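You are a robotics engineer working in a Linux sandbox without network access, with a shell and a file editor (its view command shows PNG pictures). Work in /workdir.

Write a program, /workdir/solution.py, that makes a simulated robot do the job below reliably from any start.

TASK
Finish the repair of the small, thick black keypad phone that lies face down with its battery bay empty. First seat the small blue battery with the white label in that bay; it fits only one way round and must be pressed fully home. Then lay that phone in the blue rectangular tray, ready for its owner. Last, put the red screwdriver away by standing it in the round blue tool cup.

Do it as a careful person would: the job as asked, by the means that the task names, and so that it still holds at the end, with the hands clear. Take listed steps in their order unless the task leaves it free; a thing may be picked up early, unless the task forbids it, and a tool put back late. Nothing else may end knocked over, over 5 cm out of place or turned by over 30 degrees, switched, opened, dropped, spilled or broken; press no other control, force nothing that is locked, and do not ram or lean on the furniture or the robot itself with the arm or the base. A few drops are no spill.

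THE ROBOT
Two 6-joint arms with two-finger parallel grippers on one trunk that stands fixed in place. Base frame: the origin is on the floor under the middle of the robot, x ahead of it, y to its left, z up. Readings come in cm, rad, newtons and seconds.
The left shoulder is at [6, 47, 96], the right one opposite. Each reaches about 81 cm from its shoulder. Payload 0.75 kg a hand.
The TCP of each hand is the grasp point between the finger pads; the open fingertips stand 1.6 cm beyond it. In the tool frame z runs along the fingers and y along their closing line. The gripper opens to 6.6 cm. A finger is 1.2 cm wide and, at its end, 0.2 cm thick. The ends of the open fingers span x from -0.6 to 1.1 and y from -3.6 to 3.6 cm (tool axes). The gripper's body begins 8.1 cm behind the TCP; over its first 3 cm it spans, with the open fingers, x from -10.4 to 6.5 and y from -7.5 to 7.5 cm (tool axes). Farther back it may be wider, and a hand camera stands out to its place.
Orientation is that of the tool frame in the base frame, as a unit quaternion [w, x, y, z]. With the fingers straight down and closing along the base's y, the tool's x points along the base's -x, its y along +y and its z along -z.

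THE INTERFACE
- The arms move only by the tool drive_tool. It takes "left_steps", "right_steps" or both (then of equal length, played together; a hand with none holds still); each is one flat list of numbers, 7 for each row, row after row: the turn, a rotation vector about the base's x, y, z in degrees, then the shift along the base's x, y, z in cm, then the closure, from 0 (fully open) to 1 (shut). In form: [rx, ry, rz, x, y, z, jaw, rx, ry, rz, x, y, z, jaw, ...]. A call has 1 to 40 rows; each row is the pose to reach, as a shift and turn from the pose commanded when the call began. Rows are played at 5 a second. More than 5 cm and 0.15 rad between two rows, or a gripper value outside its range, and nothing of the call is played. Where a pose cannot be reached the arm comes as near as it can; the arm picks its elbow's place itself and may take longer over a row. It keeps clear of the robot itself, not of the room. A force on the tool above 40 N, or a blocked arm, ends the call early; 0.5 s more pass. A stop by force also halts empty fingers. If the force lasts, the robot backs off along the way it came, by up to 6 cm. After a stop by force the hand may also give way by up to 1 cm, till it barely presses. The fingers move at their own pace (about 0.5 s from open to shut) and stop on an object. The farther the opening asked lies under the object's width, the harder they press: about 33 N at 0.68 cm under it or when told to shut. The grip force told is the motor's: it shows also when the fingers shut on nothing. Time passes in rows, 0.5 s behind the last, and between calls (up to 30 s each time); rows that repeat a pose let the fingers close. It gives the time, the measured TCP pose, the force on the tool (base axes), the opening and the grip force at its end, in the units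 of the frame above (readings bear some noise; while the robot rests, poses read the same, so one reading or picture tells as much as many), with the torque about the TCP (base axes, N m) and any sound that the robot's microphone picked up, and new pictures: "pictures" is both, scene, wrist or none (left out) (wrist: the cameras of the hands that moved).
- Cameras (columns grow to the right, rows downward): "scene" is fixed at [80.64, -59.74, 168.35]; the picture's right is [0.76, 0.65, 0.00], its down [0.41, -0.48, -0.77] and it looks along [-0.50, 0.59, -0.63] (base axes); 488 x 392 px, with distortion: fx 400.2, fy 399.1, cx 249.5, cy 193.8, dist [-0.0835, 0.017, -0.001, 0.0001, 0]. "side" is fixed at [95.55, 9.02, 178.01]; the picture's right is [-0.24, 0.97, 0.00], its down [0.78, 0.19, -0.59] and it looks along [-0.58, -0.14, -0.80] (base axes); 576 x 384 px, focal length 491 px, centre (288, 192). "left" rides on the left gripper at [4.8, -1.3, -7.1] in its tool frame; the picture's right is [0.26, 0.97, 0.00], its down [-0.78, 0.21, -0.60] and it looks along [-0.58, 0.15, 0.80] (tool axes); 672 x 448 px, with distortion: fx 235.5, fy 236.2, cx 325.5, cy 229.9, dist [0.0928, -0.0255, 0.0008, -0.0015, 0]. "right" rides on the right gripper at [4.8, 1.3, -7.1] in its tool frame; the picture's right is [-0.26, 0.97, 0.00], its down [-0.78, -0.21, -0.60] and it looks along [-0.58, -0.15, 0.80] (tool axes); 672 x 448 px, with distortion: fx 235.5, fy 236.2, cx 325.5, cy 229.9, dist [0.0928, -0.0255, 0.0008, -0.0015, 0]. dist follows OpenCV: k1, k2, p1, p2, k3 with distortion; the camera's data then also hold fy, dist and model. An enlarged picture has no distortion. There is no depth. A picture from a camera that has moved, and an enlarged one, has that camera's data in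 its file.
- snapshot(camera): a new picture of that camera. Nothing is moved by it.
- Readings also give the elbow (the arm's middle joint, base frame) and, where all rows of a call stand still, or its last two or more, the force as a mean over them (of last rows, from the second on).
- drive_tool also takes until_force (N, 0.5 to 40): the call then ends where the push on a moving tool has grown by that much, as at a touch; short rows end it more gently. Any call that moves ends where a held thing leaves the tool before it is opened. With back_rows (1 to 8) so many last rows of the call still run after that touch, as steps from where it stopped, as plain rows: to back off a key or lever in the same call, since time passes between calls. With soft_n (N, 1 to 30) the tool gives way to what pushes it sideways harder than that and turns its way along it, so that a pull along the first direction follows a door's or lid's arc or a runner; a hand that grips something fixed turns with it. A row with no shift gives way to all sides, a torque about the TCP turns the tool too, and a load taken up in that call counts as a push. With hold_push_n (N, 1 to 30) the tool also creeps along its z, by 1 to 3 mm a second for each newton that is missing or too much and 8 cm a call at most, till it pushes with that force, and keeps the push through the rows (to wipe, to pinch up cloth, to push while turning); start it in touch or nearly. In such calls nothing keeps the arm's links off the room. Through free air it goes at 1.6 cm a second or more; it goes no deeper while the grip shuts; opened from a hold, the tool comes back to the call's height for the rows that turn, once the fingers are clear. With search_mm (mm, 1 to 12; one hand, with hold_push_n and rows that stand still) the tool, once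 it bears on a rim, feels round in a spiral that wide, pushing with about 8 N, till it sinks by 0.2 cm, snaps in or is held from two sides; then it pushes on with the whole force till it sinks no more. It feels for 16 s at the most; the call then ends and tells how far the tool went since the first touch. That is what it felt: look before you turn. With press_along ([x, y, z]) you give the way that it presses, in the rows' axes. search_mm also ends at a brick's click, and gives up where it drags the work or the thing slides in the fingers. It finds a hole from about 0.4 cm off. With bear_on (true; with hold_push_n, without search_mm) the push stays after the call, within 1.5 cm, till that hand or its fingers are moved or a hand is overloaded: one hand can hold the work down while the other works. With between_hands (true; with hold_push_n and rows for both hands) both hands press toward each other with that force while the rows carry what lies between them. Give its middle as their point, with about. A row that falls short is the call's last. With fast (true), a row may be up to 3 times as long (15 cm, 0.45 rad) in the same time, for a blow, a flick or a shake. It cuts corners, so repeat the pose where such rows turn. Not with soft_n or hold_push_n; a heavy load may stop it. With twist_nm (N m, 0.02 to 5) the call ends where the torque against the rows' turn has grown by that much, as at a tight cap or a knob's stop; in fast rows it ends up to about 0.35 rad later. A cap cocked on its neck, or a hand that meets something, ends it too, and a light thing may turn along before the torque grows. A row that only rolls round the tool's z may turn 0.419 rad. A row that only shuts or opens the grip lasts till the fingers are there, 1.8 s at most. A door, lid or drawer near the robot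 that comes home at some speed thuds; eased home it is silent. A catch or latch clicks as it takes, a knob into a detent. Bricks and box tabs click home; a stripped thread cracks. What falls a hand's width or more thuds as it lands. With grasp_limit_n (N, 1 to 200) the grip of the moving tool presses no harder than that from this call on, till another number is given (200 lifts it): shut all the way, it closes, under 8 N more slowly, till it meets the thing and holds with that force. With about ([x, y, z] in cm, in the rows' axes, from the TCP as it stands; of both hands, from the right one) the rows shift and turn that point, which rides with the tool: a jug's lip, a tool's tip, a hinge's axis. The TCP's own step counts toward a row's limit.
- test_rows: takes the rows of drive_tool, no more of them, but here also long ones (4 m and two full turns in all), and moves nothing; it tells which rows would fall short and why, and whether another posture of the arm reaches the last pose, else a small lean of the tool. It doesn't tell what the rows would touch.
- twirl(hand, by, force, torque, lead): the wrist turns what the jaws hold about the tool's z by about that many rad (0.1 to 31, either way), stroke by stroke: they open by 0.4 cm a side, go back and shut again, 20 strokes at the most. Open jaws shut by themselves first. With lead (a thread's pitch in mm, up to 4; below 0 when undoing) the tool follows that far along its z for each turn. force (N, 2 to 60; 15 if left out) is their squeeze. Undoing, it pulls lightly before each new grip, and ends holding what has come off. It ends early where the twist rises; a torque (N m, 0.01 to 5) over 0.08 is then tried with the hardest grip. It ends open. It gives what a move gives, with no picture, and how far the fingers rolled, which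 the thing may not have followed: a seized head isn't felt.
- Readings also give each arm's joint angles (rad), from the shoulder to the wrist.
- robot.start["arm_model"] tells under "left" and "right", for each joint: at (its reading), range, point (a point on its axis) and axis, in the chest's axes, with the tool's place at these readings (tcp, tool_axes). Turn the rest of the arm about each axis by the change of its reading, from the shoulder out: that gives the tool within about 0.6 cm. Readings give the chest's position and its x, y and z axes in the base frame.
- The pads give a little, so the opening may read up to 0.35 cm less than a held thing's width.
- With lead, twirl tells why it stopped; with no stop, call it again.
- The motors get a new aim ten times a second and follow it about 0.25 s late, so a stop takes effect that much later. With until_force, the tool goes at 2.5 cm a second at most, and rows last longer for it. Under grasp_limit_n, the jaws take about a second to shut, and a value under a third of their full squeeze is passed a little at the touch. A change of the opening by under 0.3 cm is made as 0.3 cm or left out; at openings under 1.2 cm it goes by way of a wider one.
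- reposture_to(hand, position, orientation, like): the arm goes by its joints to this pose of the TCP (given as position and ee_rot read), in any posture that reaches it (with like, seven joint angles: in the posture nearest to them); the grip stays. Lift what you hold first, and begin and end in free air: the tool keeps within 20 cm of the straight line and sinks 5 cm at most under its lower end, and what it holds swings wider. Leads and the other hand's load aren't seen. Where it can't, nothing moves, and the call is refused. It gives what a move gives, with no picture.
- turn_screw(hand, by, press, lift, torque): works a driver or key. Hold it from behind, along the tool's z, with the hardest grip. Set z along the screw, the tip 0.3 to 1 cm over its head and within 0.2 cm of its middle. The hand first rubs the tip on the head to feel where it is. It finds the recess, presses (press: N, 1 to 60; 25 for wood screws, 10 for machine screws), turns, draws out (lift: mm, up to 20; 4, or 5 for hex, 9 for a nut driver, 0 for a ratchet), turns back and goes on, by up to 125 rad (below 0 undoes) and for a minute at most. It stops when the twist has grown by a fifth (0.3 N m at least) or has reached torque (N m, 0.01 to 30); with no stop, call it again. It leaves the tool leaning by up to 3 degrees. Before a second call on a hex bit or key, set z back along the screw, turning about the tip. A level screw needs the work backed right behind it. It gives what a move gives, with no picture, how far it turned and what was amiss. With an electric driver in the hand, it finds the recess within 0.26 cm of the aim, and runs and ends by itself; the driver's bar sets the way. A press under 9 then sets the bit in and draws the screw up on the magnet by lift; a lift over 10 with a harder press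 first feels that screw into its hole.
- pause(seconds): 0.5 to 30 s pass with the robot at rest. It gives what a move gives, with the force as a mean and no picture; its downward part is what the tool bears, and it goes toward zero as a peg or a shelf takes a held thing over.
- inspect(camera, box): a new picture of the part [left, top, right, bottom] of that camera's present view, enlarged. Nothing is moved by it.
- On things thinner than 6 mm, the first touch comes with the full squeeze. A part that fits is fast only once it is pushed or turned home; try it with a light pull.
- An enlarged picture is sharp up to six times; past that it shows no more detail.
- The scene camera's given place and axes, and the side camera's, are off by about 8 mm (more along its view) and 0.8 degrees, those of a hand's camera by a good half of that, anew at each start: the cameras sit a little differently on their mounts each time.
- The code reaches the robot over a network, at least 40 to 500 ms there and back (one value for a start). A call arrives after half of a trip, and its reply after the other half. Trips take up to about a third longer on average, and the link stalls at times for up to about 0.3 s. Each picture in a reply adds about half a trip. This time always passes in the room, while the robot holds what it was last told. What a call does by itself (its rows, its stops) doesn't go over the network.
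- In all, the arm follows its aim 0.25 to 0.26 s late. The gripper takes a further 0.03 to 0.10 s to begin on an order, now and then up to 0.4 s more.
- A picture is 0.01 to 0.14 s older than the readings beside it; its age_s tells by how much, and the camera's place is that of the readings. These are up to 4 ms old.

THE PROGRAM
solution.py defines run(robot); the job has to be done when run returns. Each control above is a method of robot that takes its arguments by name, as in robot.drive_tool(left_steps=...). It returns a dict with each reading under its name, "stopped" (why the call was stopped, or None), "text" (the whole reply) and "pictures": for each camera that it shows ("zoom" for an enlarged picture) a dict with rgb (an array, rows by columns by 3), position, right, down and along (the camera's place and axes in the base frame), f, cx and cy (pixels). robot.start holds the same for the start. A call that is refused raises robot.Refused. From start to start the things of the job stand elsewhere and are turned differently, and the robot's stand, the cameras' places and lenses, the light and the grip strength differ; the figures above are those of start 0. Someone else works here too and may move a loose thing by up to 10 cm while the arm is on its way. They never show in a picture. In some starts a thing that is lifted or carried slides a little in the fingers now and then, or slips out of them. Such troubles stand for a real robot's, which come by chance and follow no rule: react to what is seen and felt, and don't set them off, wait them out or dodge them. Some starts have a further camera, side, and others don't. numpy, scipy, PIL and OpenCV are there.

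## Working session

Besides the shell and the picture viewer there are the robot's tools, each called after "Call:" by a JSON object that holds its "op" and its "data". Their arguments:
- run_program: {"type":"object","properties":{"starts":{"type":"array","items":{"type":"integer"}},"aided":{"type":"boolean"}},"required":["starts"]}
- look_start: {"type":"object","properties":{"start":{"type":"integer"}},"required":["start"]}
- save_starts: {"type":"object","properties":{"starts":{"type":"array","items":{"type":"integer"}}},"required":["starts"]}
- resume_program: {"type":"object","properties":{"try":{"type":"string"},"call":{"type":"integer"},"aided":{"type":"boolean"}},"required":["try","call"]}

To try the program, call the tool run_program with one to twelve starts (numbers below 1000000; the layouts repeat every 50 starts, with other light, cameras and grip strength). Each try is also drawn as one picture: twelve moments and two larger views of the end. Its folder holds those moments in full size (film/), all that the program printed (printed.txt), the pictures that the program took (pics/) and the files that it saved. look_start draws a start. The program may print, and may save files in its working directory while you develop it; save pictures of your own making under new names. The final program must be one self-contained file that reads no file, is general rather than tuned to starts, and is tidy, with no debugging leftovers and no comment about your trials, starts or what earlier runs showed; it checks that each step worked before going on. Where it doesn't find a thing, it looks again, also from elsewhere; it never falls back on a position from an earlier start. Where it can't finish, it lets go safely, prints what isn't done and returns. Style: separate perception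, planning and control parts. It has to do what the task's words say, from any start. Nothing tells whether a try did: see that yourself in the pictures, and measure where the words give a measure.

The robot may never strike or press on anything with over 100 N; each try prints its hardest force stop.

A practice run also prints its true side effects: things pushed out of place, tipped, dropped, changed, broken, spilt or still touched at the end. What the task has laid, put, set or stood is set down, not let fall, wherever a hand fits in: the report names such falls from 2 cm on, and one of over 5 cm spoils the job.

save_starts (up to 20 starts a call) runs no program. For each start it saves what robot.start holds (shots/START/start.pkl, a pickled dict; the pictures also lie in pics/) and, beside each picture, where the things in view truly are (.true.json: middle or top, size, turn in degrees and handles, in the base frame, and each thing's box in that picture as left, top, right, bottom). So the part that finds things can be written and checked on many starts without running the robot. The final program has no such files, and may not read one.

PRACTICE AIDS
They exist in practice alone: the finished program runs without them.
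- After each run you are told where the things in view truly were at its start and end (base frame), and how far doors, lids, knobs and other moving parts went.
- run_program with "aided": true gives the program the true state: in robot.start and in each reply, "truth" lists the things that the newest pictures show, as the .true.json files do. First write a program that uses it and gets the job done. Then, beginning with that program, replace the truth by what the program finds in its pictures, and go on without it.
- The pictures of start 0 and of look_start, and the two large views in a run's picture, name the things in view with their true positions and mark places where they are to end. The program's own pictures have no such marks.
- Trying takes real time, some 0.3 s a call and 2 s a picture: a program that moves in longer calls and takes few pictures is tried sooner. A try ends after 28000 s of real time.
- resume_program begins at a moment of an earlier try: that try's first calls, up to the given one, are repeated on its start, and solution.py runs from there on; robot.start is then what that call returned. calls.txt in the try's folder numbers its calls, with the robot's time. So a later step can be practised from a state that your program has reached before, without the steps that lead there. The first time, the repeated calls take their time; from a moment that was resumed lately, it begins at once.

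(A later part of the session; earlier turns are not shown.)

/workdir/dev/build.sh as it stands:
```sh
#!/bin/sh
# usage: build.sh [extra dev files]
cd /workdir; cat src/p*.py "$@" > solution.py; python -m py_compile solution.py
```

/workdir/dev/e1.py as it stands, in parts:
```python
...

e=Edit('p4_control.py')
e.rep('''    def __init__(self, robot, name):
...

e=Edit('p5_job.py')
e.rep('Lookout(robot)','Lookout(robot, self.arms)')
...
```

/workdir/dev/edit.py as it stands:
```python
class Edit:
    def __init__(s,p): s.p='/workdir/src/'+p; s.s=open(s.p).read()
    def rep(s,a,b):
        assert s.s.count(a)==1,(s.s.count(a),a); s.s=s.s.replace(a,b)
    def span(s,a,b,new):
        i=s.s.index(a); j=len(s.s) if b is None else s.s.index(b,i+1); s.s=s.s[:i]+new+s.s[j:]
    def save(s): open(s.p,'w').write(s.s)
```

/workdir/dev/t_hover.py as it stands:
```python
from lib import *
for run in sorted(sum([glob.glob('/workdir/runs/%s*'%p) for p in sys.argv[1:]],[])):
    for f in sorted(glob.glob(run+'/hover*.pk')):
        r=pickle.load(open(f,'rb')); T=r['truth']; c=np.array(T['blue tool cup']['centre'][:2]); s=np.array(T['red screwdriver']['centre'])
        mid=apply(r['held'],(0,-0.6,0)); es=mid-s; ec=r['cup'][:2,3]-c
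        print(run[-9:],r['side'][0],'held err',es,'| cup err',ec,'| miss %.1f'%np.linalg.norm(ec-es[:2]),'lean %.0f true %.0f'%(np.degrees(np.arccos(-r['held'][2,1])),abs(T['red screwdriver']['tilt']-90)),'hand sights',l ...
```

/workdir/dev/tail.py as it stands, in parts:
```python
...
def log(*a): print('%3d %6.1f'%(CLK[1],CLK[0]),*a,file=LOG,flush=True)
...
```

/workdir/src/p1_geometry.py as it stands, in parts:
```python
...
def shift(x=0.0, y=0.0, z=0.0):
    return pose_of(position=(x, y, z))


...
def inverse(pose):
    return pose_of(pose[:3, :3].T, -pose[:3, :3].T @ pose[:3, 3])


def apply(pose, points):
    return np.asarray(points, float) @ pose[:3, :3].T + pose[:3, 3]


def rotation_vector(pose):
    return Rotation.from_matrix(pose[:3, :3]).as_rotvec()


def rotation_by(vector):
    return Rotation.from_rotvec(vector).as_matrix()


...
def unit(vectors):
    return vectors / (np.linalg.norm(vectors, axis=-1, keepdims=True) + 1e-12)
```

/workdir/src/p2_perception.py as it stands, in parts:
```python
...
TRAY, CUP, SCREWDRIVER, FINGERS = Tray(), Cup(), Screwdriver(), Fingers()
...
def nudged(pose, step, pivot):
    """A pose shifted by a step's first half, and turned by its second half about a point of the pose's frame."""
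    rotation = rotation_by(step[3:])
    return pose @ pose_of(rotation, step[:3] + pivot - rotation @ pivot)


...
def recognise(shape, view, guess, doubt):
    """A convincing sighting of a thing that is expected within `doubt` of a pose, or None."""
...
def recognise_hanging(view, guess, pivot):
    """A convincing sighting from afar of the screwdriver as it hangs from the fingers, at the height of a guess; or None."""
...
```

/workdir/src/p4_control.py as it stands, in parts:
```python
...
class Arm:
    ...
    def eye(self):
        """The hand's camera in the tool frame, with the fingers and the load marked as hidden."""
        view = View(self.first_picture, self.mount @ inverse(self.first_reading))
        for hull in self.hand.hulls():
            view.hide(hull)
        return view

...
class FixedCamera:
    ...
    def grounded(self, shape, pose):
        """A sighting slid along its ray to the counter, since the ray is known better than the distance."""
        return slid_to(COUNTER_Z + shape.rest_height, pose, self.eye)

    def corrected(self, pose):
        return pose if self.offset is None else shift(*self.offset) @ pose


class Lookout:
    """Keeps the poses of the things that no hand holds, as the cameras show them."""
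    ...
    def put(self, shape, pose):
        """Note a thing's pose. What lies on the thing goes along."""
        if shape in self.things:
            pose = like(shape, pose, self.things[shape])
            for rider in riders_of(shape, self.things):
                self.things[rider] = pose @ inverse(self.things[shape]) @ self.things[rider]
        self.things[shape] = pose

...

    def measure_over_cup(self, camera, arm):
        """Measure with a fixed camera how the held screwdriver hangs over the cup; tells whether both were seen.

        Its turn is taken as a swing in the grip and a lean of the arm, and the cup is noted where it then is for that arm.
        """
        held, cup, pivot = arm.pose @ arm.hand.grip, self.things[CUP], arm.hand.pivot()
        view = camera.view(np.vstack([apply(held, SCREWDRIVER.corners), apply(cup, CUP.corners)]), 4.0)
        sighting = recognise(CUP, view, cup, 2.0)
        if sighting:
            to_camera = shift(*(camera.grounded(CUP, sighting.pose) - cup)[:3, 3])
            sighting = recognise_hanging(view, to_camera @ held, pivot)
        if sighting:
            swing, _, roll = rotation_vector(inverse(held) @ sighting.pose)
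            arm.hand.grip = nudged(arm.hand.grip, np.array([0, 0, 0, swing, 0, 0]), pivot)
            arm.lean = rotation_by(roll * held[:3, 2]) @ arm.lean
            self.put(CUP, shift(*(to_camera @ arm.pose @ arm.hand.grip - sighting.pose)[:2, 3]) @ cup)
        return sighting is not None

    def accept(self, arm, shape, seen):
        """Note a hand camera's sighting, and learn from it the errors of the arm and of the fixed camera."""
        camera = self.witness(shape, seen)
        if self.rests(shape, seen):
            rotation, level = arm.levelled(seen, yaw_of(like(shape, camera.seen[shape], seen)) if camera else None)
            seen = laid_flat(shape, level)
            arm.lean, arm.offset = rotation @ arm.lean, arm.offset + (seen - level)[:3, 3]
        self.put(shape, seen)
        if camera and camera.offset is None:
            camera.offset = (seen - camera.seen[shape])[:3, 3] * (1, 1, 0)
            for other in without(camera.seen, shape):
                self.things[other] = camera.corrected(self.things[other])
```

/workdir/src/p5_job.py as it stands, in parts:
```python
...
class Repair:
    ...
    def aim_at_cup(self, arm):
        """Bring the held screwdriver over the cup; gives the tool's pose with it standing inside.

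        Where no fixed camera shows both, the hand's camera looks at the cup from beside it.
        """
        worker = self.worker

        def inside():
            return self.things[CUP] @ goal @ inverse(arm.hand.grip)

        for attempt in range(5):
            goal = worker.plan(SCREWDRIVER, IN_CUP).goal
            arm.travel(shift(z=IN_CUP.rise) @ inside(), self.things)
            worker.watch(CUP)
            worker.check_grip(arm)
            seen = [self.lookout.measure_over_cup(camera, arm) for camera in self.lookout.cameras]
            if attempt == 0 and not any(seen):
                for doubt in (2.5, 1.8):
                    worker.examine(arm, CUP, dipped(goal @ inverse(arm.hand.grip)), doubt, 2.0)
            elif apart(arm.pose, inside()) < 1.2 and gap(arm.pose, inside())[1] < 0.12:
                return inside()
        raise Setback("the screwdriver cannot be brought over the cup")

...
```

Call:
{"op": "run_program", "data": {"starts": [306,1009,249,227,172,185,311,313,331,340,342,347], "aided": true}}

```text
start 306: the program ran to its end; ended at 197 s after 123 calls; force stops 0; side effects: none; picture: runs/039_start306/film.png
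truly, at the start (base frame, cm): keypad phone middle [48.4, 3.0, 90.7], turned 2.0 degrees; blue parts tray middle [37.8, 19.6, 91.7], turned 157.0 degrees; red screwdriver middle [37.3, 7.8, 90.5], turned 110.0 degrees; blue tool cup middle [66.1, 12.5, 94.3], turned -90.0 degrees; swivel cap middle [42.7, 9.8, 90.6], turned to -0.0 degrees (shut 0.0, open 360.0); blue battery middle [49.0, -13.0, 90.3], turned -90.0 degrees; silver middle frame middle [59.6, 36.2, 90.3], turned -2.0 degrees
truly, at the end (base frame, cm): keypad phone middle [48.4, 3.0, 90.7], turned 2.0 degrees; blue parts tray middle [37.7, 19.9, 91.7], turned 158.0 degrees; red screwdriver middle [68.3, 12.0, 95.9], turned -161.0 degrees; blue tool cup middle [66.1, 12.5, 94.3], turned -90.0 degrees; silver middle frame middle [59.6, 36.2, 90.3], turned -2.0 degrees; blue battery middle [49.0, -13.0, 90.3], turned -90.0 degrees
truly, parts that move: swivel cap turns from 0 (shut) to 360 (open) degrees: -0 at the start, -0 to 179.5 on the way, 179.5 at the end; swivel cap turns from 0 (shut) to 360 (open) degrees: -0 at the start, -0 to 1.7 on the way, 1.7 at the end; swivel cap turns from 0 (shut) to 360 (open) degrees: 0 at the start, 0 to 0 on the way, 0 at the end; tweezers leg turns from 0 (shut) to 3 (open) degrees: 3 at the start, 3 to 3 on the way, 3 at the end; left board screw turns from 0 (shut) to 1080 (open) degrees: 0 at the start, 0 to 0 on the way, 0 at the end; right board screw turns from 0 (shut) to 1080 (open) degrees: 0 at the start, 0 to 0 on the way, 0 at the end; SIM tray slides from 0 (shut) to 22 (open) mm: 0 at the start, 0 to 0 on the way, 0 at the end; power button slides from 0 (shut) to 1 (open) mm: -0 at the start, -0 to -0 on the way, -0 at the end
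Done

start 1009: the program ran to its end; ended at 186 s after 94 calls; force stops 0; side effects: none; picture: runs/039_start1009/film.png
truly, at the start (base frame, cm): keypad phone middle [41.2, -3.2, 90.7], turned -15.0 degrees; blue parts tray middle [39.4, 24.7, 91.7], turned -164.0 degrees; red screwdriver middle [49.3, 9.8, 90.5], turned 3.0 degrees; blue tool cup middle [58.0, 14.6, 94.3], turned 45.0 degrees; swivel cap middle [49.6, 4.0, 90.6], turned to -0.0 degrees (shut 0.0, open 360.0); silver middle frame middle [59.6, 31.2, 90.3], turned -2.0 degrees; blue battery middle [49.0, -18.0, 90.3], turned -90.0 degrees
truly, at the end (base frame, cm): keypad phone middle [41.2, -3.2, 90.7], turned -15.0 degrees; blue parts tray middle [39.4, 24.7, 91.7], turned -164.0 degrees; red screwdriver middle [58.5, 12.9, 95.6], turned 14.0 degrees; blue tool cup middle [58.0, 14.6, 94.3], turned 45.0 degrees; blue battery middle [49.0, -18.0, 90.3], turned -90.0 degrees; silver middle frame middle [59.6, 31.2, 90.3], turned -2.0 degrees
truly, parts that move: swivel cap turns from 0 (shut) to 360 (open) degrees: -0 at the start, -0 to -0 on the way, -0 at the end; swivel cap turns from 0 (shut) to 360 (open) degrees: -0 at the start, -0 to -0 on the way, -0 at the end; swivel cap turns from 0 (shut) to 360 (open) degrees: 0 at the start, 0 to 0 on the way, 0 at the end; tweezers leg turns from 0 (shut) to 3 (open) degrees: 3 at the start, 3 to 3 on the way, 3 at the end; power button slides from 0 (shut) to 1 (open) mm: -0 at the start, -0 to -0 on the way, -0 at the end; swivel cap turns from 0 (shut) to 360 (open) degrees: -3.2 at the start, -3.2 to -3.2 on the way, -3.2 at the end; swivel cap turns from 0 (shut) to 360 (open) degrees: -3.3 at the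 start, -3.3 to -3.3 on the way, -3.3 at the end; swivel cap turns from 0 (shut) to 360 (open) degrees: -3.3 at the start, -3.3 to -3.3 on the way, -3.3 at the end
Done

start 249: the program ran to its end; ended at 121 s after 69 calls; force stops 0; side effects: none; picture: runs/039_start249/film.png
truly, at the start (base frame, cm): keypad phone middle [41.6, -11.5, 90.7], turned 110.0 degrees; blue parts tray middle [41.5, 22.0, 91.7], turned 123.0 degrees; red screwdriver middle [36.9, -1.8, 90.5], turned -87.0 degrees; blue tool cup middle [53.8, 1.3, 94.3], turned -7.0 degrees; swivel cap middle [31.1, -2.1, 90.6], turned to -0.0 degrees (shut 0.0, open 360.0); blue battery middle [44.0, -28.0, 90.3], turned -90.0 degrees; phone battery middle [59.2, -17.1, 90.7], turned -36.0 degrees; opened phone middle [59.9, -16.1, 90.8], turned -36.0 degrees; red work mat top [61.3, -27.3, 90.3], turned -90.0 degrees; silver middle frame middle [54.6, 21.2, 90.3], turned -2.0 degrees; plum 6.5 inch screen guard middle [60.0, -36.4, 90.0], turned -77.0 degrees
truly, at the end (base frame, cm): keypad phone middle [35.9, -8.3, 90.7], turned 101.0 degrees; blue parts tray middle [41.5, 22.0, 91.7], turned 123.0 degrees; red screwdriver middle [55.3, 0.6, 95.5], turned -180.0 degrees; blue tool cup middle [53.8, 1.3, 94.3], turned -7.0 degrees; blue battery middle [44.0, -28.0, 90.3], turned -90.0 degrees; silver middle frame middle [54.6, 21.2, 90.3], turned -2.0 degrees; plum 6.5 inch screen guard middle [60.0, -36.4, 90.0], turned -77.0 degrees; old screen middle [61.1, -46.5, 90.1], turned -91.0 degrees; white glue tube middle [62.0, -46.1, 91.4], turned -78.0 degrees
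truly, parts that move: swivel cap turns from 0 (shut) to 360 (open) degrees: -0 at the start, -0 to -0 on the way, -0 at the end; swivel cap turns from 0 (shut) to 360 (open) degrees: -0 at the start, -0 to -0 on the way, -0 at the end; swivel cap turns from 0 (shut) to 360 (open) degrees: 0 at the start, 0 to 0 on the way, 0 at the end; tweezers leg turns from 0 (shut) to 3 (open) degrees: 3 at the start, 3 to 3 on the way, 3 at the end; power button slides from 0 (shut) to 1 (open) mm: -0 at the start, -0 to -0 on the way, -0 at the end; left board screw turns from 0 (shut) to 1080 (open) degrees: 0 at the start, 0 to 0 on the way, 0 at the end; swivel cap turns from 0 (shut) to 360 (open) degrees: 0.6 at the start, 0.6 to 0.6 on the way, 0.6 at the end; swivel cap turns from 0 (shut) to 360 (open) degrees: 0.6 at the start, 0.6 to 0.6 on the way, 0.6 at the end
Done

start 227: the program ran to its end; ended at 101 s after 68 calls; force stops 0; side effects: none; picture: runs/039_start227/film.png
truly, at the start (base frame, cm): keypad phone middle [40.1, 5.9, 90.7], turned 89.0 degrees; blue parts tray middle [36.8, 24.1, 91.7], turned -17.0 degrees; red screwdriver middle [41.1, 12.1, 90.5], turned 96.0 degrees; blue tool cup middle [57.7, 17.5, 94.3], turned 4.0 degrees; swivel cap middle [46.9, 12.7, 90.6], turned to -0.0 degrees (shut 0.0, open 360.0); silver middle frame middle [59.6, 36.2, 90.3], turned -2.0 degrees
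truly, at the end (base frame, cm): keypad phone middle [40.1, 5.9, 90.7], turned 89.0 degrees; blue parts tray middle [36.8, 24.1, 91.7], turned -17.0 degrees; red screwdriver middle [60.0, 18.0, 95.9], turned 94.0 degrees; blue tool cup middle [57.7, 17.5, 94.3], turned 4.0 degrees; silver middle frame middle [59.6, 36.2, 90.3], turned -2.0 degrees; blue battery middle [49.0, -13.0, 90.3], turned -90.0 degrees; swivel cap middle [61.3, 18.3, 101.5], turned to 2.4 degrees (shut 0.0, open 360.0)
truly, parts that move: swivel cap turns from 0 (shut) to 360 (open) degrees: -0 at the start, -0 to 2.4 on the way, 2.4 at the end; swivel cap turns from 0 (shut) to 360 (open) degrees: -0 at the start, -0 to -0 on the way, -0 at the end; tweezers leg turns from 0 (shut) to 3 (open) degrees: 3 at the start, 3 to 3 on the way, 3 at the end; swivel cap turns from 0 (shut) to 360 (open) degrees: 0 at the start, 0 to 0 on the way, 0 at the end; left board screw turns from 0 (shut) to 1080 (open) degrees: 0 at the start, 0 to 0 on the way, 0 at the end; swivel cap turns from 0 (shut) to 360 (open) degrees: 2.4 at the start, 2.4 to 2.4 on the way, 2.4 at the end; swivel cap turns from 0 (shut) to 360 (open) degrees: 2.4 at the start, 2.4 to 2.4 on the way, 2.4 at the end; swivel cap turns from 0 (shut) to 360 (open) degrees: 2.4 at the start, 2.4 to 2.4 on the way, 2.4 at the end
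Done

start 172: the program ran to its end; ended at 194 s after 95 calls; force stops 0; side effects: none; picture: runs/039_start172/film.png
truly, at the start (base frame, cm): keypad phone middle [45.1, -8.4, 90.7], turned 158.0 degrees; blue parts tray middle [37.1, 17.4, 91.7], turned -42.0 degrees; red screwdriver middle [46.2, 3.6, 90.5], turned 62.0 degrees; blue tool cup middle [64.2, 3.6, 94.3], turned 2.0 degrees; swivel cap middle [51.3, 0.9, 90.6], turned to -0.0 degrees (shut 0.0, open 360.0); blue battery middle [49.0, -23.0, 90.3], turned -90.0 degrees
truly, at the end (base frame, cm): keypad phone middle [45.1, -8.4, 90.7], turned 158.0 degrees; blue parts tray middle [37.1, 17.4, 91.7], turned -42.0 degrees; red screwdriver middle [62.0, 2.4, 95.9], turned 115.0 degrees; blue tool cup middle [64.2, 3.6, 94.3], turned 2.0 degrees; blue battery middle [49.0, -23.0, 90.3], turned -90.0 degrees; silver middle frame middle [59.6, 26.2, 90.3], turned -2.0 degrees
truly, parts that move: swivel cap turns from 0 (shut) to 360 (open) degrees: -0 at the start, -0 to -0 on the way, -0 at the end; swivel cap turns from 0 (shut) to 360 (open) degrees: -0 at the start, -0 to -0 on the way, -0 at the end; swivel cap turns from 0 (shut) to 360 (open) degrees: 0 at the start, 0 to 0 on the way, 0 at the end; tweezers leg turns from 0 (shut) to 3 (open) degrees: 3 at the start, 3 to 3 on the way, 3 at the end; power button slides from 0 (shut) to 1 (open) mm: -0 at the start, -0 to -0 on the way, -0 at the end; left board screw turns from 0 (shut) to 1080 (open) degrees: 0 at the start, 0 to 0 on the way, 0 at the end; swivel cap turns from 0 (shut) to 360 (open) degrees: 0.9 at the start, 0.9 to 0.9 on the way, 0.9 at the end; swivel cap turns from 0 (shut) to 360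 (open) degrees: 0.5 at the start, 0.5 to 0.5 on the way, 0.5 at the end
Done

start 185: the program ran to its end; ended at 193 s after 89 calls; force stops 0; side effects: none; picture: runs/039_start185/film.png
truly, at the start (base frame, cm): keypad phone middle [37.9, -14.3, 90.7], turned -113.0 degrees; blue parts tray middle [41.8, 16.9, 91.7], turned 175.0 degrees; red screwdriver middle [49.1, -0.5, 90.5], turned -58.0 degrees; blue tool cup middle [59.2, 11.3, 94.3], turned 150.0 degrees; swivel cap middle [44.1, -3.5, 90.6], turned to -0.0 degrees (shut 0.0, open 360.0); blue battery middle [49.0, -23.0, 90.3], turned -90.0 degrees; silver middle frame middle [59.6, 26.2, 90.3], turned -2.0 degrees
truly, at the end (base frame, cm): keypad phone middle [44.1, -15.2, 90.7], turned -113.0 degrees; blue parts tray middle [41.8, 16.9, 91.7], turned 175.0 degrees; red screwdriver middle [59.6, 11.0, 94.9], turned 37.0 degrees; blue tool cup middle [59.2, 11.3, 94.3], turned 149.0 degrees; blue battery middle [49.0, -23.0, 90.3], turned -90.0 degrees; silver middle frame middle [59.6, 26.2, 90.3], turned -2.0 degrees
truly, parts that move: swivel cap turns from 0 (shut) to 360 (open) degrees: -0 at the start, -0 to -0 on the way, -0 at the end; swivel cap turns from 0 (shut) to 360 (open) degrees: -0 at the start, -0 to -0 on the way, -0 at the end; swivel cap turns from 0 (shut) to 360 (open) degrees: 0 at the start, 0 to 0 on the way, 0 at the end; tweezers leg turns from 0 (shut) to 3 (open) degrees: 3 at the start, 3 to 3 on the way, 3 at the end; swivel cap turns from 0 (shut) to 360 (open) degrees: 0.5 at the start, 0.5 to 0.5 on the way, 0.5 at the end; swivel cap turns from 0 (shut) to 360 (open) degrees: 0.3 at the start, 0.3 to 0.3 on the way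, 0.3 at the end; swivel cap turns from 0 (shut) to 360 (open) degrees: 0.3 at the start, 0.3 to 0.3 on the way, 0.3 at the end; swivel cap turns from 0 (shut) to 360 (open) degrees: 0.3 at the start, 0.3 to 0.3 on the way, 0.3 at the end
Done

start 311: the program ran to its end; ended at 140 s after 69 calls; force stops 0; side effects: none; picture: runs/039_start311/film.png
truly, at the start (base frame, cm): keypad phone middle [32.0, -6.4, 90.7], turned -127.0 degrees; blue parts tray middle [39.6, 23.4, 91.7], turned -20.0 degrees; red screwdriver middle [38.2, 4.3, 90.5], turned 105.0 degrees; blue tool cup middle [53.6, 12.3, 94.3], turned -38.0 degrees; swivel cap middle [43.7, 5.8, 90.6], turned to -0.0 degrees (shut 0.0, open 360.0); blue battery middle [44.0, -18.0, 90.3], turned -90.0 degrees; old screen middle [61.1, -36.5, 90.1], turned -91.0 degrees; white glue tube middle [62.0, -36.1, 91.4], turned -78.0 degrees; torch box lid middle [67.6, -46.6, 95.3], turned to -0.0 degrees (shut 0.0, open 105.0); silver middle frame middle [54.6, 31.2, 90.3], turned -2.0 degrees; head torch middle [67.5, -46.8, 92.3], turned -84.0 degrees; plum 6.5 inch screen guard middle [60.0, -26.4, 90.0], turned -77.0 degrees; clear torch box middle [67.6, -46.7, 92.3], turned -84.0 degrees
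truly, at the end (base frame, cm): keypad phone middle [32.2, -12.5, 90.7], turned -133.0 degrees; blue parts tray middle [39.6, 23.4, 91.7], turned -20.0 degrees; red screwdriver middle [55.5, 13.8, 95.9], turned 119.0 degrees; blue tool cup middle [53.6, 12.3, 94.3], turned -38.0 degrees; power button middle [32.7, -16.4, 90.7], slid to -0.0 (shut 0.0, open 0.1); blue battery middle [44.0, -18.0, 90.3], turned -90.0 degrees; silver middle frame middle [54.6, 31.2, 90.3], turned -2.0 degrees; old screen middle [61.1, -36.5, 90.1], turned -91.0 degrees; swivel cap middle [56.8, 14.5, 101.5], turned to -4.1 degrees (shut 0.0, open 360.0); white glue tube middle [62.0, -36.1, 91.4], turned -78.0 degrees; plum 6.5 inch screen guard middle [60.0, -26.4, 90.0], turned -77.0 degrees
truly, parts that move: swivel cap turns from 0 (shut) to 360 (open) degrees: -0 at the start, -4.1 to -0 on the way, -4.1 at the end; torch box lid turns from 0 (shut) to 105 (open) degrees: -0 at the start, -0 to -0 on the way, -0 at the end; swivel cap turns from 0 (shut) to 360 (open) degrees: -0 at the start, -0 to -0 on the way, -0 at the end; swivel cap turns from 0 (shut) to 360 (open) degrees: 0 at the start, 0 to 0 on the way, 0 at the end; tweezers leg turns from 0 (shut) to 3 (open) degrees: 3 at the start, 3 to 3 on the way, 3 at the end; power button slides from 0 (shut) to 1 (open) mm: -0 at the start, -0 to -0 on the way, -0 at the end; left board screw turns from 0 (shut) to 1080 (open) degrees: 0 at the start, 0 to 0 on the way, 0 at the end; swivel cap turns from 0 (shut) to 360 (open) degrees: -4.1 at the start, -4.1 to -4.1 on the way, -4.1 at the end
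Done

start 313: the program ran to its end; ended at 157 s after 94 calls; force stops 0; side effects: none; picture: runs/039_start313/film.png
truly, at the start (base frame, cm): keypad phone middle [45.4, -4.4, 90.7], turned 101.0 degrees; blue parts tray middle [43.5, 28.8, 91.7], turned 5.0 degrees; red screwdriver middle [45.6, 18.6, 90.5], turned 88.0 degrees; blue tool cup middle [64.3, 8.3, 94.3], turned -91.0 degrees; swivel cap middle [51.4, 18.4, 90.6], turned to -0.0 degrees (shut 0.0, open 360.0); silver middle frame middle [59.6, 31.2, 90.3], turned -2.0 degrees; blue battery middle [49.0, -18.0, 90.3], turned -90.0 degrees
truly, at the end (base frame, cm): keypad phone middle [45.4, -4.4, 90.7], turned 101.0 degrees; blue parts tray middle [43.5, 28.9, 91.7], turned 5.0 degrees; red screwdriver middle [66.4, 7.7, 95.8], turned 93.0 degrees; blue tool cup middle [64.3, 8.3, 94.3], turned -91.0 degrees; blue battery middle [49.0, -18.0, 90.3], turned -90.0 degrees; silver middle frame middle [59.6, 31.2, 90.3], turned -2.0 degrees
truly, parts that move: swivel cap turns from 0 (shut) to 360 (open) degrees: -0 at the start, -0 to -0 on the way, -0 at the end; swivel cap turns from 0 (shut) to 360 (open) degrees: -0 at the start, -0 to -0 on the way, -0 at the end; swivel cap turns from 0 (shut) to 360 (open) degrees: 0 at the start, 0 to 0 on the way, 0 at the end; tweezers leg turns from 0 (shut) to 3 (open) degrees: 3 at the start, 3 to 3 on the way, 3 at the end; power button slides from 0 (shut) to 1 (open) mm: -0 at the start, -0 to -0 on the way, -0 at the end; left board screw turns from 0 (shut) to 1080 (open) degrees: 0 at the start, 0 to 0 on the way, 0 at the end; swivel cap turns from 0 (shut) to 360 (open) degrees: 1.1 at the start, 1.1 to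 1.1 on the way, 1.1 at the end; swivel cap turns from 0 (shut) to 360 (open) degrees: -0 at the start, -0 to -0 on the way, -0 at the end
Done

start 331: the program ran to its end; ended at 143 s after 69 calls; force stops 0; side effects: none; picture: runs/039_start331/film.png
truly, at the start (base frame, cm): keypad phone middle [35.6, -0.1, 90.7], turned 66.0 degrees; blue parts tray middle [42.1, 15.4, 91.7], turned 178.0 degrees; red screwdriver middle [54.2, 7.2, 90.5], turned -83.0 degrees; blue tool cup middle [66.1, 7.5, 94.3], turned -90.0 degrees; swivel cap middle [48.4, 6.4, 90.6], turned to -0.0 degrees (shut 0.0, open 360.0); blue battery middle [49.0, -18.0, 90.3], turned -90.0 degrees
truly, at the end (base frame, cm): keypad phone middle [35.6, -0.1, 90.7], turned 66.0 degrees; blue parts tray middle [41.9, 15.4, 91.7], turned 178.0 degrees; red screwdriver middle [64.8, 9.1, 95.7], turned 33.0 degrees; blue tool cup middle [66.1, 7.5, 94.3], turned -90.0 degrees; blue battery middle [49.0, -18.0, 90.3], turned -90.0 degrees; silver middle frame middle [59.6, 31.2, 90.3], turned -2.0 degrees
truly, parts that move: swivel cap turns from 0 (shut) to 360 (open) degrees: -0 at the start, -0 to -0 on the way, -0 at the end; swivel cap turns from 0 (shut) to 360 (open) degrees: -0 at the start, -0 to -0 on the way, -0 at the end; tweezers leg turns from 0 (shut) to 3 (open) degrees: 3 at the start, 3 to 3 on the way, 3 at the end; swivel cap turns from 0 (shut) to 360 (open) degrees: 0 at the start, 0 to 0 on the way, 0 at the end; power button slides from 0 (shut) to 1 (open) mm: -0 at the start, -0 to -0 on the way, -0 at the end; SIM tray slides from 0 (shut) to 22 (open) mm: 0 at the start, 0 to 0 on the way, 0 at the end; left board screw turns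 from 0 (shut) to 1080 (open) degrees: 0 at the start, 0 to 0 on the way, 0 at the end; swivel cap turns from 0 (shut) to 360 (open) degrees: 0.1 at the start, 0.1 to 0.1 on the way, 0.1 at the end
Done

start 340: the program ran to its end; ended at 208 s after 117 calls; force stops 0; side effects: none; picture: runs/039_start340/film.png
truly, at the start (base frame, cm): keypad phone middle [47.9, 0.8, 90.7], turned 61.0 degrees; blue parts tray middle [40.4, 22.4, 91.7], turned -38.0 degrees; red screwdriver middle [54.3, 16.3, 90.5], turned -18.0 degrees; blue tool cup middle [67.4, 7.9, 94.3], turned 5.0 degrees; swivel cap middle [52.5, 10.8, 90.6], turned to -0.0 degrees (shut 0.0, open 360.0); blue battery middle [49.0, -18.0, 90.3], turned -90.0 degrees
truly, at the end (base frame, cm): keypad phone middle [47.9, 0.8, 90.7], turned 61.0 degrees; blue parts tray middle [40.4, 22.4, 91.7], turned -38.0 degrees; red screwdriver middle [65.7, 9.7, 95.9], turned -164.0 degrees; blue tool cup middle [67.4, 7.9, 94.3], turned 5.0 degrees; blue battery middle [49.0, -18.0, 90.3], turned -90.0 degrees; silver middle frame middle [59.6, 31.2, 90.3], turned -2.0 degrees
truly, parts that move: swivel cap turns from 0 (shut) to 360 (open) degrees: -0 at the start, -0 to -0 on the way, -0 at the end; swivel cap turns from 0 (shut) to 360 (open) degrees: -0 at the start, -2.8 to -0 on the way, -2.8 at the end; swivel cap turns from 0 (shut) to 360 (open) degrees: 0 at the start, 0 to 0 on the way, 0 at the end; tweezers leg turns from 0 (shut) to 3 (open) degrees: 3 at the start, 3 to 3 on the way, 3 at the end; power button slides from 0 (shut) to 1 (open) mm: -0 at the start, -0 to -0 on the way, -0 at the end; right board screw turns from 0 (shut) to 1080 (open)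 degrees: 0 at the start, 0 to 0 on the way, 0 at the end; swivel cap turns from 0 (shut) to 360 (open) degrees: -0 at the start, -0 to -0 on the way, -0 at the end; left board screw turns from 0 (shut) to 1080 (open) degrees: 0 at the start, 0 to 0 on the way, 0 at the end
Done

start 342: the program ran to its end; ended at 250 s after 129 calls; force stops 0; side effects: none; picture: runs/039_start342/film.png
truly, at the start (base frame, cm): keypad phone middle [36.5, -10.2, 90.7], turned -74.0 degrees; blue parts tray middle [31.1, 8.2, 91.7], turned 95.0 degrees; red screwdriver middle [45.2, 2.3, 90.5], turned 32.0 degrees; blue tool cup middle [54.9, -0.6, 94.3], turned -179.0 degrees; blue battery middle [44.0, -28.0, 90.3], turned -90.0 degrees; swivel cap middle [48.2, -2.5, 90.6], turned to -0.0 degrees (shut 0.0, open 360.0); phone battery middle [59.2, -17.1, 90.7], turned -36.0 degrees; opened phone middle [59.9, -16.1, 90.8], turned -36.0 degrees; red work mat top [61.3, -27.3, 90.3], turned -90.0 degrees; plum 6.5 inch screen guard middle [60.0, -36.4, 90.0], turned -77.0 degrees; silver middle frame middle [54.6, 21.2, 90.3], turned -2.0 degrees
truly, at the end (base frame, cm): keypad phone middle [36.5, -10.2, 90.7], turned -74.0 degrees; blue parts tray middle [31.1, 8.2, 91.7], turned 95.0 degrees; red screwdriver middle [57.0, 0.3, 95.9], turned 114.0 degrees; blue tool cup middle [54.9, -0.6, 94.3], turned -179.0 degrees; blue battery middle [44.0, -28.0, 90.3], turned -90.0 degrees; silver middle frame middle [54.6, 21.2, 90.3], turned -2.0 degrees; plum 6.5 inch screen guard middle [60.0, -36.4, 90.0], turned -77.0 degrees; old screen middle [61.0, -46.5, 90.1], turned -91.0 degrees; white glue tube middle [62.0, -46.2, 91.4], turned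 -78.0 degrees
truly, parts that move: swivel cap turns from 0 (shut) to 360 (open) degrees: -0 at the start, -0 to -0 on the way, -0 at the end; power button slides from 0 (shut) to 1 (open) mm: -0 at the start, -0 to -0 on the way, -0 at the end; swivel cap turns from 0 (shut) to 360 (open) degrees: -0 at the start, -0 to -0 on the way, -0 at the end; swivel cap turns from 0 (shut) to 360 (open) degrees: 0 at the start, 0 to 0 on the way, 0 at the end; tweezers leg turns from 0 (shut) to 3 (open) degrees: 3 at the start, 3 to 3 on the way, 3 at the end; swivel cap turns from 0 (shut) to 360 (open) degrees: -0.1 at the start, -0.1 to -0.1 on the way, -0.1 at the end; left board screw turns from 0 (shut) to 1080 (open) degrees: 0 at the start, 0 to 0 on the way, 0 at the end; swivel cap turns from 0 (shut) to 360 (open) degrees: 0.9 at the start, 0.9 to 0.9 on the way, 0.9 at the end
Done

start 347: the program ran to its end; ended at 98 s after 58 calls; force stops 0; side effects: none; picture: runs/039_start347/film.png
truly, at the start (base frame, cm): keypad phone middle [46.9, 4.4, 90.7], turned 140.0 degrees; blue parts tray middle [38.9, 23.3, 91.7], turned -88.0 degrees; red screwdriver middle [36.4, 11.4, 90.5], turned 152.0 degrees; blue tool cup middle [59.0, 19.2, 94.3], turned 162.0 degrees; swivel cap middle [39.1, 16.5, 90.6], turned to -0.0 degrees (shut 0.0, open 360.0); silver middle frame middle [59.6, 36.2, 90.3], turned -2.0 degrees
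truly, at the end (base frame, cm): keypad phone middle [46.9, 4.4, 90.7], turned 140.0 degrees; blue parts tray middle [38.9, 23.3, 91.7], turned -88.0 degrees; red screwdriver middle [58.6, 19.1, 94.9], turned -162.0 degrees; blue tool cup middle [59.1, 19.1, 94.3], turned 163.0 degrees; swivel cap middle [58.5, 22.7, 99.4], turned to -0.1 degrees (shut 0.0, open 360.0); silver middle frame middle [59.6, 36.2, 90.3], turned -2.0 degrees; blue battery middle [49.0, -13.0, 90.3], turned -90.0 degrees
truly, parts that move: swivel cap turns from 0 (shut) to 360 (open) degrees: -0 at the start, -0.1 to -0 on the way, -0.1 at the end; swivel cap turns from 0 (shut) to 360 (open) degrees: -0 at the start, -0 to -0 on the way, -0 at the end; swivel cap turns from 0 (shut) to 360 (open) degrees: 0 at the start, 0 to 0 on the way, 0 at the end; tweezers leg turns from 0 (shut) to 3 (open) degrees: 3 at the start, 3 to 3 on the way, 3 at the end; power button slides from 0 (shut) to 1 (open) mm: -0 at the start, -0 to -0 on the way, -0 at the end; left board screw turns from 0 (shut) to 1080 (open) degrees: 0 at the start, 0 to 0 on the way, 0 at the end; swivel cap turns from 0 (shut) to 360 (open) degrees: 0.1 at the start, 0.1 to 0.1 on the way, 0.1 at the end; swivel cap turns from 0 (shut) to 360 (open) degrees: 0.1 at the start, 0.1 to 0.1 on the way, 0.1 at the end
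Done
```

```bash
cd /workdir/dev && python t_hover.py 039; cd ..; for r in runs/039_*; do echo "== $r"; awk '/PLAN screwdriver/{f=1} f&&/hang|>>>|STOPPED|Cup_FAIL|FORCE|LET GO|red /{print}' $r/log.txt | cut -c1-120; done
```

```text
start1009 l held err [0.69 0.87 1.41] | cup err [0.32 1.88] | miss 1.1 lean 8 true 7 hand sights 0
_start172 r held err [ 2.49 -2.45 -0.46] | cup err [ 2.81 -2.8 ] | miss 0.5 lean 8 true 8 hand sights 0
_start185 l held err [0.15 0.31 0.94] | cup err [-0.2  -0.01] | miss 0.5 lean 8 true 8 hand sights 0
_start227 l held err [ 0.03  0.32 -0.16] | cup err [0.26 0.19] | miss 0.3 lean 8 true 8 hand sights 0
_start249 r held err [-0.59  1.12 -0.81] | cup err [-1.3   1.84] | miss 1.0 lean 8 true 9 hand sights 0
_start306 l held err [ 1.04 -0.11  0.04] | cup err [ 1.25 -0.02] | miss 0.2 lean 8 true 3 hand sights 0
_start311 l held err [-0.15 -0.18  0.56] | cup err [-0.44  0.3 ] | miss 0.6 lean 8 true 8 hand sights 0
_start313 l held err [-0.58 -1.39  0.79] | cup err [-0.92 -1.46] | miss 0.4 lean 8 true 7 hand sights 0
_start331 l held err [-0.55 -0.96 -0.62] | cup err [ 0.06 -1.83] | miss 1.1 lean 8 true 8 hand sights 0
_start340 l held err [0.18 0.99 0.86] | cup err [-0.56  1.41] | miss 0.8 lean 8 true 11 hand sights 0
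_start342 r held err [-1.1   0.94  0.65] | cup err [-1.34  0.87] | miss 0.2 lean 8 true 7 hand sights 0
_start347 l held err [ 0.22  1.27 -0.57] | cup err [-0.32  0.03] | miss 1.4 lean 8 true 6 hand sights 0
== runs/039_start1009
 44  103.1 LET GO
 68  140.8 v023_hang sup 0.42 delta [-0.86 -0.19 -1.32 -2.26  0.   -1.71]
 69  140.8 v025_hang sup 0.67 delta [-0.42 -0.07 -0.59  1.73 -0.    1.2 ]
 74  148.6 v029_hang sup 0.56 delta [ 0.48  0.09  0.52 -1.36 -0.01  1.14]
 75  148.6 v031_hang sup 0.71 delta [-0.57 -0.06 -0.63  1.16 -0.01 -0.55]
 86  166.6 LET GO
 94  184.3 v037_red red 3.04
 94  184.3 >>> Done
== runs/039_start172
 42  100.6 LET GO
 69  151.3 v022_hang sup 0.74 delta [ 1.61 -0.22  2.19 -2.72 -0.05  0.5 ]
 70  151.3 v024_hang sup 0.81 delta [ 0.66 -0.02 -0.59  1.54  0.46 -0.45]
 75  157.2 v028_hang sup 0.86 delta [-0.64 -0.08  0.49 -2.02  0.02  0.1 ]
 76  157.2 v030_hang sup 0.80 delta [ 0.72  0.08 -0.55  1.07 -0.03  0.47]
 86  170.2 LET GO
 95  193.6 v036_red red 5.07
 95  193.6 >>> Done
== runs/039_start185
 44  102.5 LET GO
 70  155.8 v025_hang sup 0.65 delta [-0.32 -0.1  -0.57  2.81  0.    0.66]
 71  155.8 v027_hang sup 0.72 delta [ 0.36  0.13  0.6  -1.13 -0.01  0.82]
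 82  174.8 LET GO
 89  191.3 v033_red red 5.25
 89  191.3 >>> Done
== runs/039_start227
 43   62.5 v017_hang sup 0.55 delta [-0.42  0.05  0.34 -9.5   0.49  4.2 ]
 44   62.5 v019_hang_FAIL
 49   69.9 v023_hang sup 0.64 delta [ 0.38 -0.13 -0.4  -5.48  0.2  -4.2 ]
 50   69.9 v025_hang_FAIL
 61   84.1 LET GO
 68  100.6 v031_red red 2.87
 68  100.6 >>> Done
== runs/039_start249
 46   81.5 v018_hang sup 0.76 delta [-1.26  0.11  0.6  -3.   -0.09  3.83]
 47   81.5 v020_hang sup 0.64 delta [-1.37  0.12  0.31 -0.93  0.03 -1.54]
 52   88.4 v024_hang sup 0.71 delta [ 1.57 -0.11 -0.67 -3.42 -0.01  1.29]
 53   88.4 v026_hang sup 0.64 delta [-1.48  0.09  0.41 -0.75  0.02 -1.24]
 63  103.3 LET GO
 69  120.4 v032_red red 2.74
 69  120.4 >>> Done
== runs/039_start306
 41   67.4 STOPPED stopped in row 9 (left hand): the held thing left the tool; the commanded pose is now the measured on
 41   67.4 >>> setback: the screwdriver slipped out of the fingers
 66   98.9 STOPPED stopped in row 7 (left hand): the held thing left the tool; the commanded pose is now the measured on
 66   98.9 >>> setback: the screwdriver slipped out of the fingers
104  156.8 v043_hang sup 0.83 delta [ 0.94  0.13  0.89 -4.26  0.3   1.36]
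105  156.8 v045_hang sup 0.77 delta [-0.53  0.02  0.15  0.4   0.02  0.86]
116  176.1 LET GO
123  195.7 v051_red red 2.0100000000000002
123  195.7 >>> Done
== runs/039_start311
 48   97.8 v018_hang sup 0.63 delta [ 0.49 -0.03 -0.25 -3.07 -0.02 -0.17]
 49   97.8 v020_hang sup 0.76 delta [-0.75 -0.01  0.16 -0.39 -0.01 -2.11]
 61  118.8 LET GO
 69  138.1 v026_red red 3.13
 69  138.1 >>> Done
== runs/039_start313
 35   66.8 STOPPED stopped in row 6 (left hand): the held thing left the tool; the commanded pose is now the measured on
 35   66.8 >>> setback: the screwdriver slipped out of the fingers
 68  110.7 v028_hang sup 0.59 delta [ 1.81 -0.02 -0.43 -1.48 -0.01  3.93]
 69  110.7 v030_hang sup 0.69 delta [-0.32  0.02 -0.07  0.11 -0.01 -0.12]
 74  118.2 v034_hang sup 0.60 delta [ 0.23 -0.01 -0.03 -1.59  0.01  0.26]
 75  118.2 v036_hang sup 0.55 delta [-0.32 -0.   -0.02  0.21  0.01 -0.46]
 86  134.7 LET GO
 94  155.5 v042_red red 2.74
 94  155.5 >>> Done
== runs/039_start331
 20   53.5 v010_Cup_FAIL doubt 3.107555021514699
 30   64.0 v015_Cup_FAIL doubt 1.1677020192204968
 46   96.5 v020_hang sup 0.84 delta [ 0.8  -0.15  1.6  -0.36  0.01 -0.09]
 47   96.5 v021_Cup_FAIL doubt 2.0
 52  104.2 v025_hang sup 0.85 delta [ 0.09  0.   -0.   -0.55 -0.01 -0.15]
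 53  104.2 v026_Cup_FAIL doubt 2.0
 62  121.9 LET GO
 69  141.0 v031_red red 6.8
 69  141.0 >>> Done
== runs/039_start340
 34   70.0 STOPPED stopped in row 6 (left hand): the held thing left the tool; the commanded pose is now the measured on
 34   70.0 >>> setback: the screwdriver slipped out of the fingers
 64  124.9 LET GO
 91  165.4 v028_hang sup 0.57 delta [-0.36 -0.    0.21 -0.01  0.    5.74]
 92  165.4 v030_hang sup 0.82 delta [-0.13  0.18 -1.25  3.11 -0.06 -0.09]
 97  172.7 v034_hang sup 0.54 delta [ 0.1  -0.27  1.61 -0.07  0.02  0.29]
 98  172.7 v036_hang sup 0.79 delta [-0.24  0.28 -1.3   4.56 -0.01  0.01]
110  189.1 LET GO
117  207.4 v042_red red 2.19
117  207.4 >>> Done
== runs/039_start342
 31   73.6 >>> setback: the grip missed the screwdriver
 52  106.1 v019_Cup_FAIL doubt 1.0600382877674583
 65  132.9 LET GO
 75  156.8 >>> setback: the screwdriver has moved
103  200.8 v035_hang sup 0.70 delta [-1.99 -0.03 -0.46 -3.27  0.04 -2.61]
104  200.8 v037_hang sup 0.77 delta [ 0.19 -0.01 -0.24 -0.1   0.01 -0.51]
109  209.4 v041_hang sup 0.59 delta [-0.2   0.03  0.06 -2.19 -0.05  0.38]
110  209.4 v043_hang sup 0.84 delta [ 0.24 -0.05 -0.38  0.32  0.01  0.25]
121  227.7 LET GO
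129  249.0 v049_red red 4.0
129  249.0 >>> Done
== runs/039_start347
 41   66.7 v018_Cup_FAIL doubt 2.0
 42   66.7 v020_hang sup 0.55 delta [-0.52  0.1   0.48  0.96 -0.59  1.34]
 52   81.8 LET GO
 58   97.6 v025_red red 6.2
 58   97.6 >>> Done
```

```bash
cd /workdir/dev && cat > e.py <<'EOF'
from edit import Edit
e=Edit('p4_control.py')
e.span('    def measure_over_cup(','    def accept(','''    def measure_over_cup(self, arm):
        """Measure with the fixed cameras how the held screwdriver hangs over the cup; tells how many saw both.

        Its turn is taken as a swing in the grip and a lean of the arm. Its place is where the cameras' rays meet.
        """
        cup, pivot, count = self.things[CUP], arm.hand.pivot(), 0
        weights, pull = np.diag([0.005, 0.005, 0.08]), np.zeros(3)
        for camera in self.cameras:
            held = arm.pose @ arm.hand.grip
            seen = camera.hanging_over(cup, held, pivot)
            if seen is not None:
                swing, _, roll = rotation_vector(inverse(held) @ seen)
                arm.hand.grip = nudged(arm.hand.grip, np.array([0, 0, 0, swing, 0, 0]), pivot)
                arm.lean = rotation_by(roll * held[:3, 2]) @ arm.lean
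                ray = unit(seen[:3, 3] - camera.eye)
                across = np.eye(3) - np.outer(ray, ray)
                weights, pull, count = weights + across, pull + across @ (apply(seen, pivot) - apply(held, pivot)), count + 1
        x, y, z = np.linalg.solve(weights, pull)
        arm.offset = arm.offset + (0, 0, z)
        self.put(CUP, shift(-x, -y) @ cup)
        return count

''')
e.rep('''    def corrected(self, pose):
''','''    def hanging_over(self, cup, held, pivot):
        """Where a held screwdriver is seen to be against a cup that is taken to stand at this pose, or None."""
        view = self.view(np.vstack([apply(held, SCREWDRIVER.corners), apply(cup, CUP.corners)]), 4.0)
        sighting = recognise(CUP, view, cup, 2.0)
        if sighting:
            view.pose = shift(*(cup - self.grounded(CUP, sighting.pose))[:3, 3]) @ view.pose
            sighting = recognise_hanging(view, held, pivot)
        return sighting.pose if sighting else None

    def corrected(self, pose):
''')
e.save()
e=Edit('p5_job.py')
e.rep('''        Where no fixed camera shows both, the hand's camera looks at the cup from beside it.
''','''        Unless two fixed cameras show both, the hand's camera also looks at the cup from beside it.
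''')
e.rep('''            seen = [self.lookout.measure_over_cup(camera, arm) for camera in self.lookout.cameras]
            if attempt == 0 and not any(seen):
''','''            if self.lookout.measure_over_cup(arm) < 2 and attempt == 0:
''')
e.save()
EOF
python e.py; python sv.py 039_start347 4 1.0 17 18 19 20; cp m.png m1.png; python sv.py 039_start331 4 1.0 19 20 21 26; cp m.png m2.png; cat sv.py
```

```text
# sv.py RUNPREFIX cols scale n1 n2 ... | pattern
from lib import *
run=glob.glob('/workdir/runs/%s*'%sys.argv[1])[0]; ims=[]
for a in sys.argv[4:]:
    if '-' in a: lo,hi=map(int,a.split('-')); fs=sum([glob.glob(run+'/v%03d_*.pkl'%i) for i in range(lo,hi+1)],[])
    else: fs=sorted(glob.glob(run+('/v%03d_*.pkl'%int(a) if a.isdigit() else '/v*%s*.pkl'%a)))
    for f in fs:
        v,it=loadv(f); im=overlay(v,it[:1]); cv2.putText(im,os.path.basename(f)[:-4],(5,25),0,0.9,(255,255,0),2); ims.append(im)
mont(ims,int(sys.argv[2]),float(sys.argv[3]))
```

View /workdir/dev/m1.png

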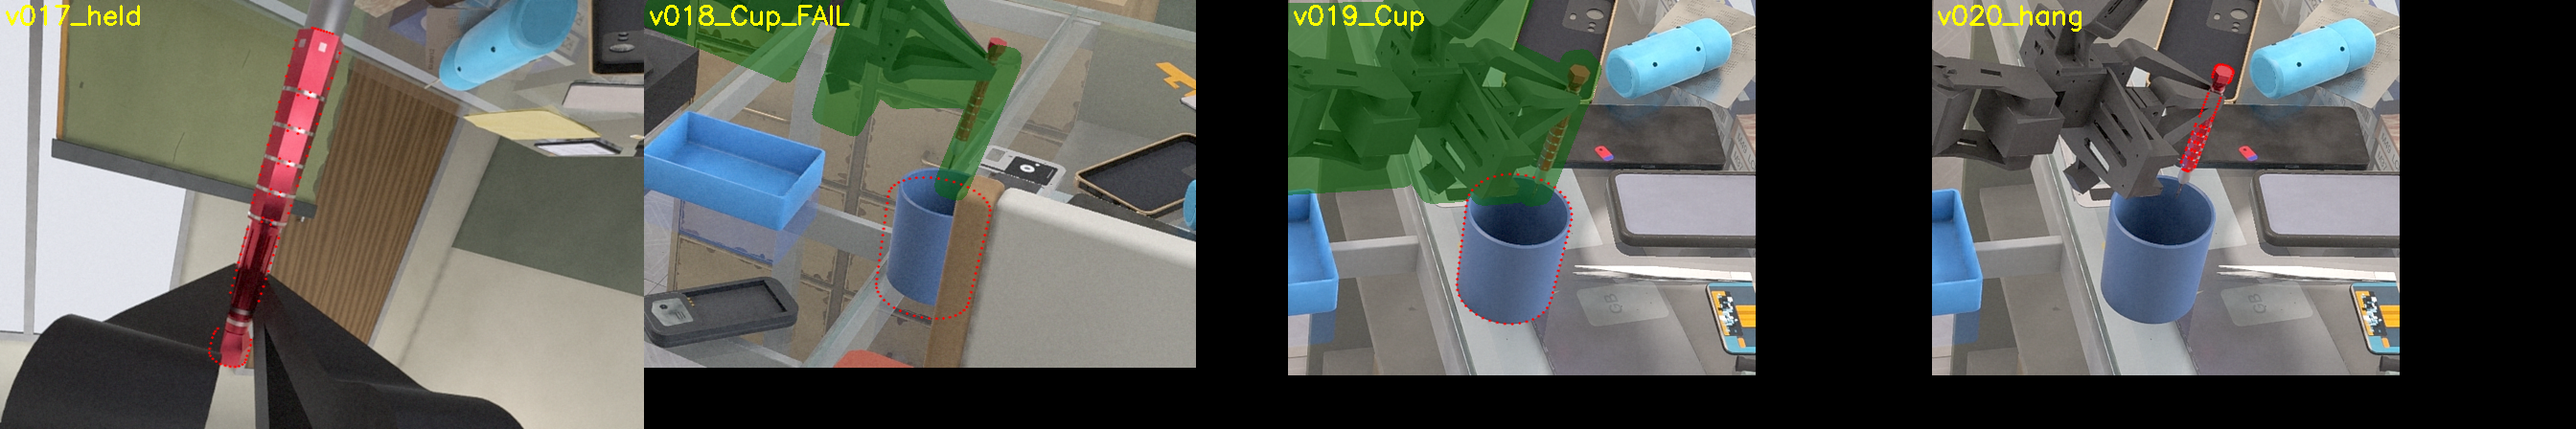

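View /workdir/dev/m2.png

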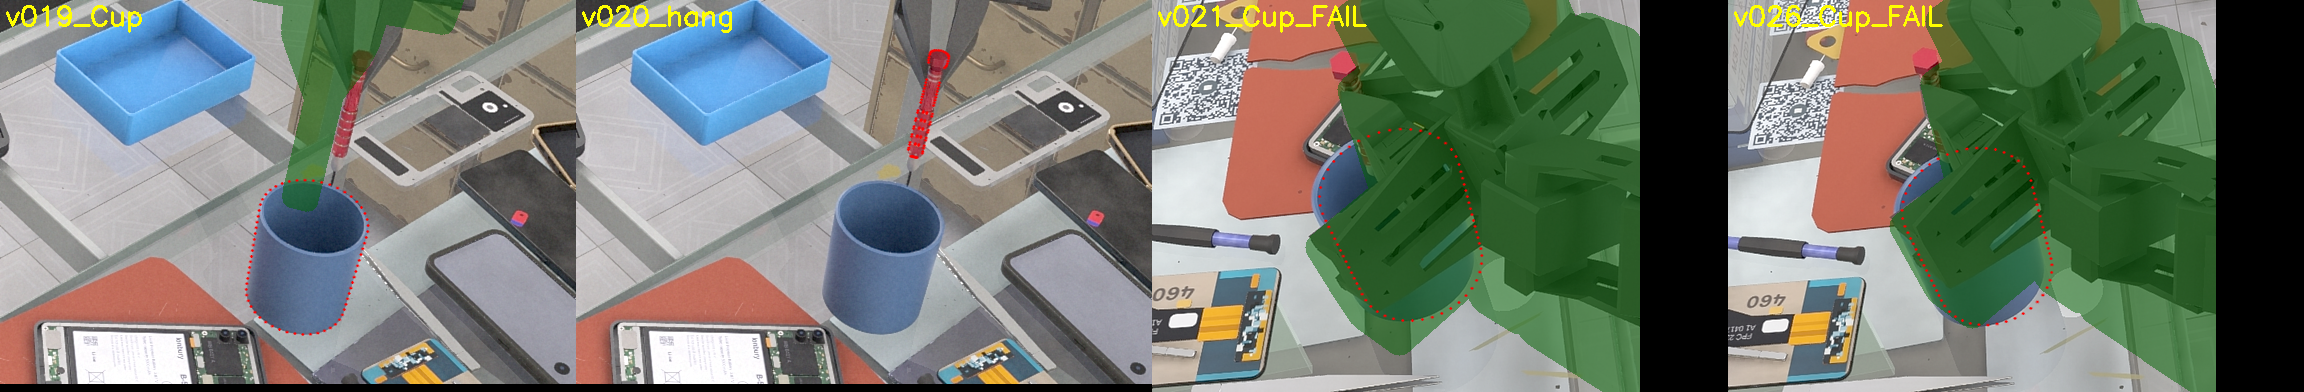

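```bash
cd /workdir && cat dev/noside.py && cat > dev/halfside.py <<'EOF'

_init=Lookout.__init__
def _init2(s,robot,arms):
    _init(s,robot,arms)
    if int(np.asarray(robot.start['pictures']['scene']['rgb']).sum())%5<2: s.cameras=s.cameras[1:]; log('>>> NO SIDE')
Lookout.__init__=_init2
EOF
dev/build.sh dev/tail.py dev/cuponly.py dev/halfside.py
```

```text
_run2=run
def run(robot):
    robot.start['pictures'].pop('side',None)
    _run2(robot)
```

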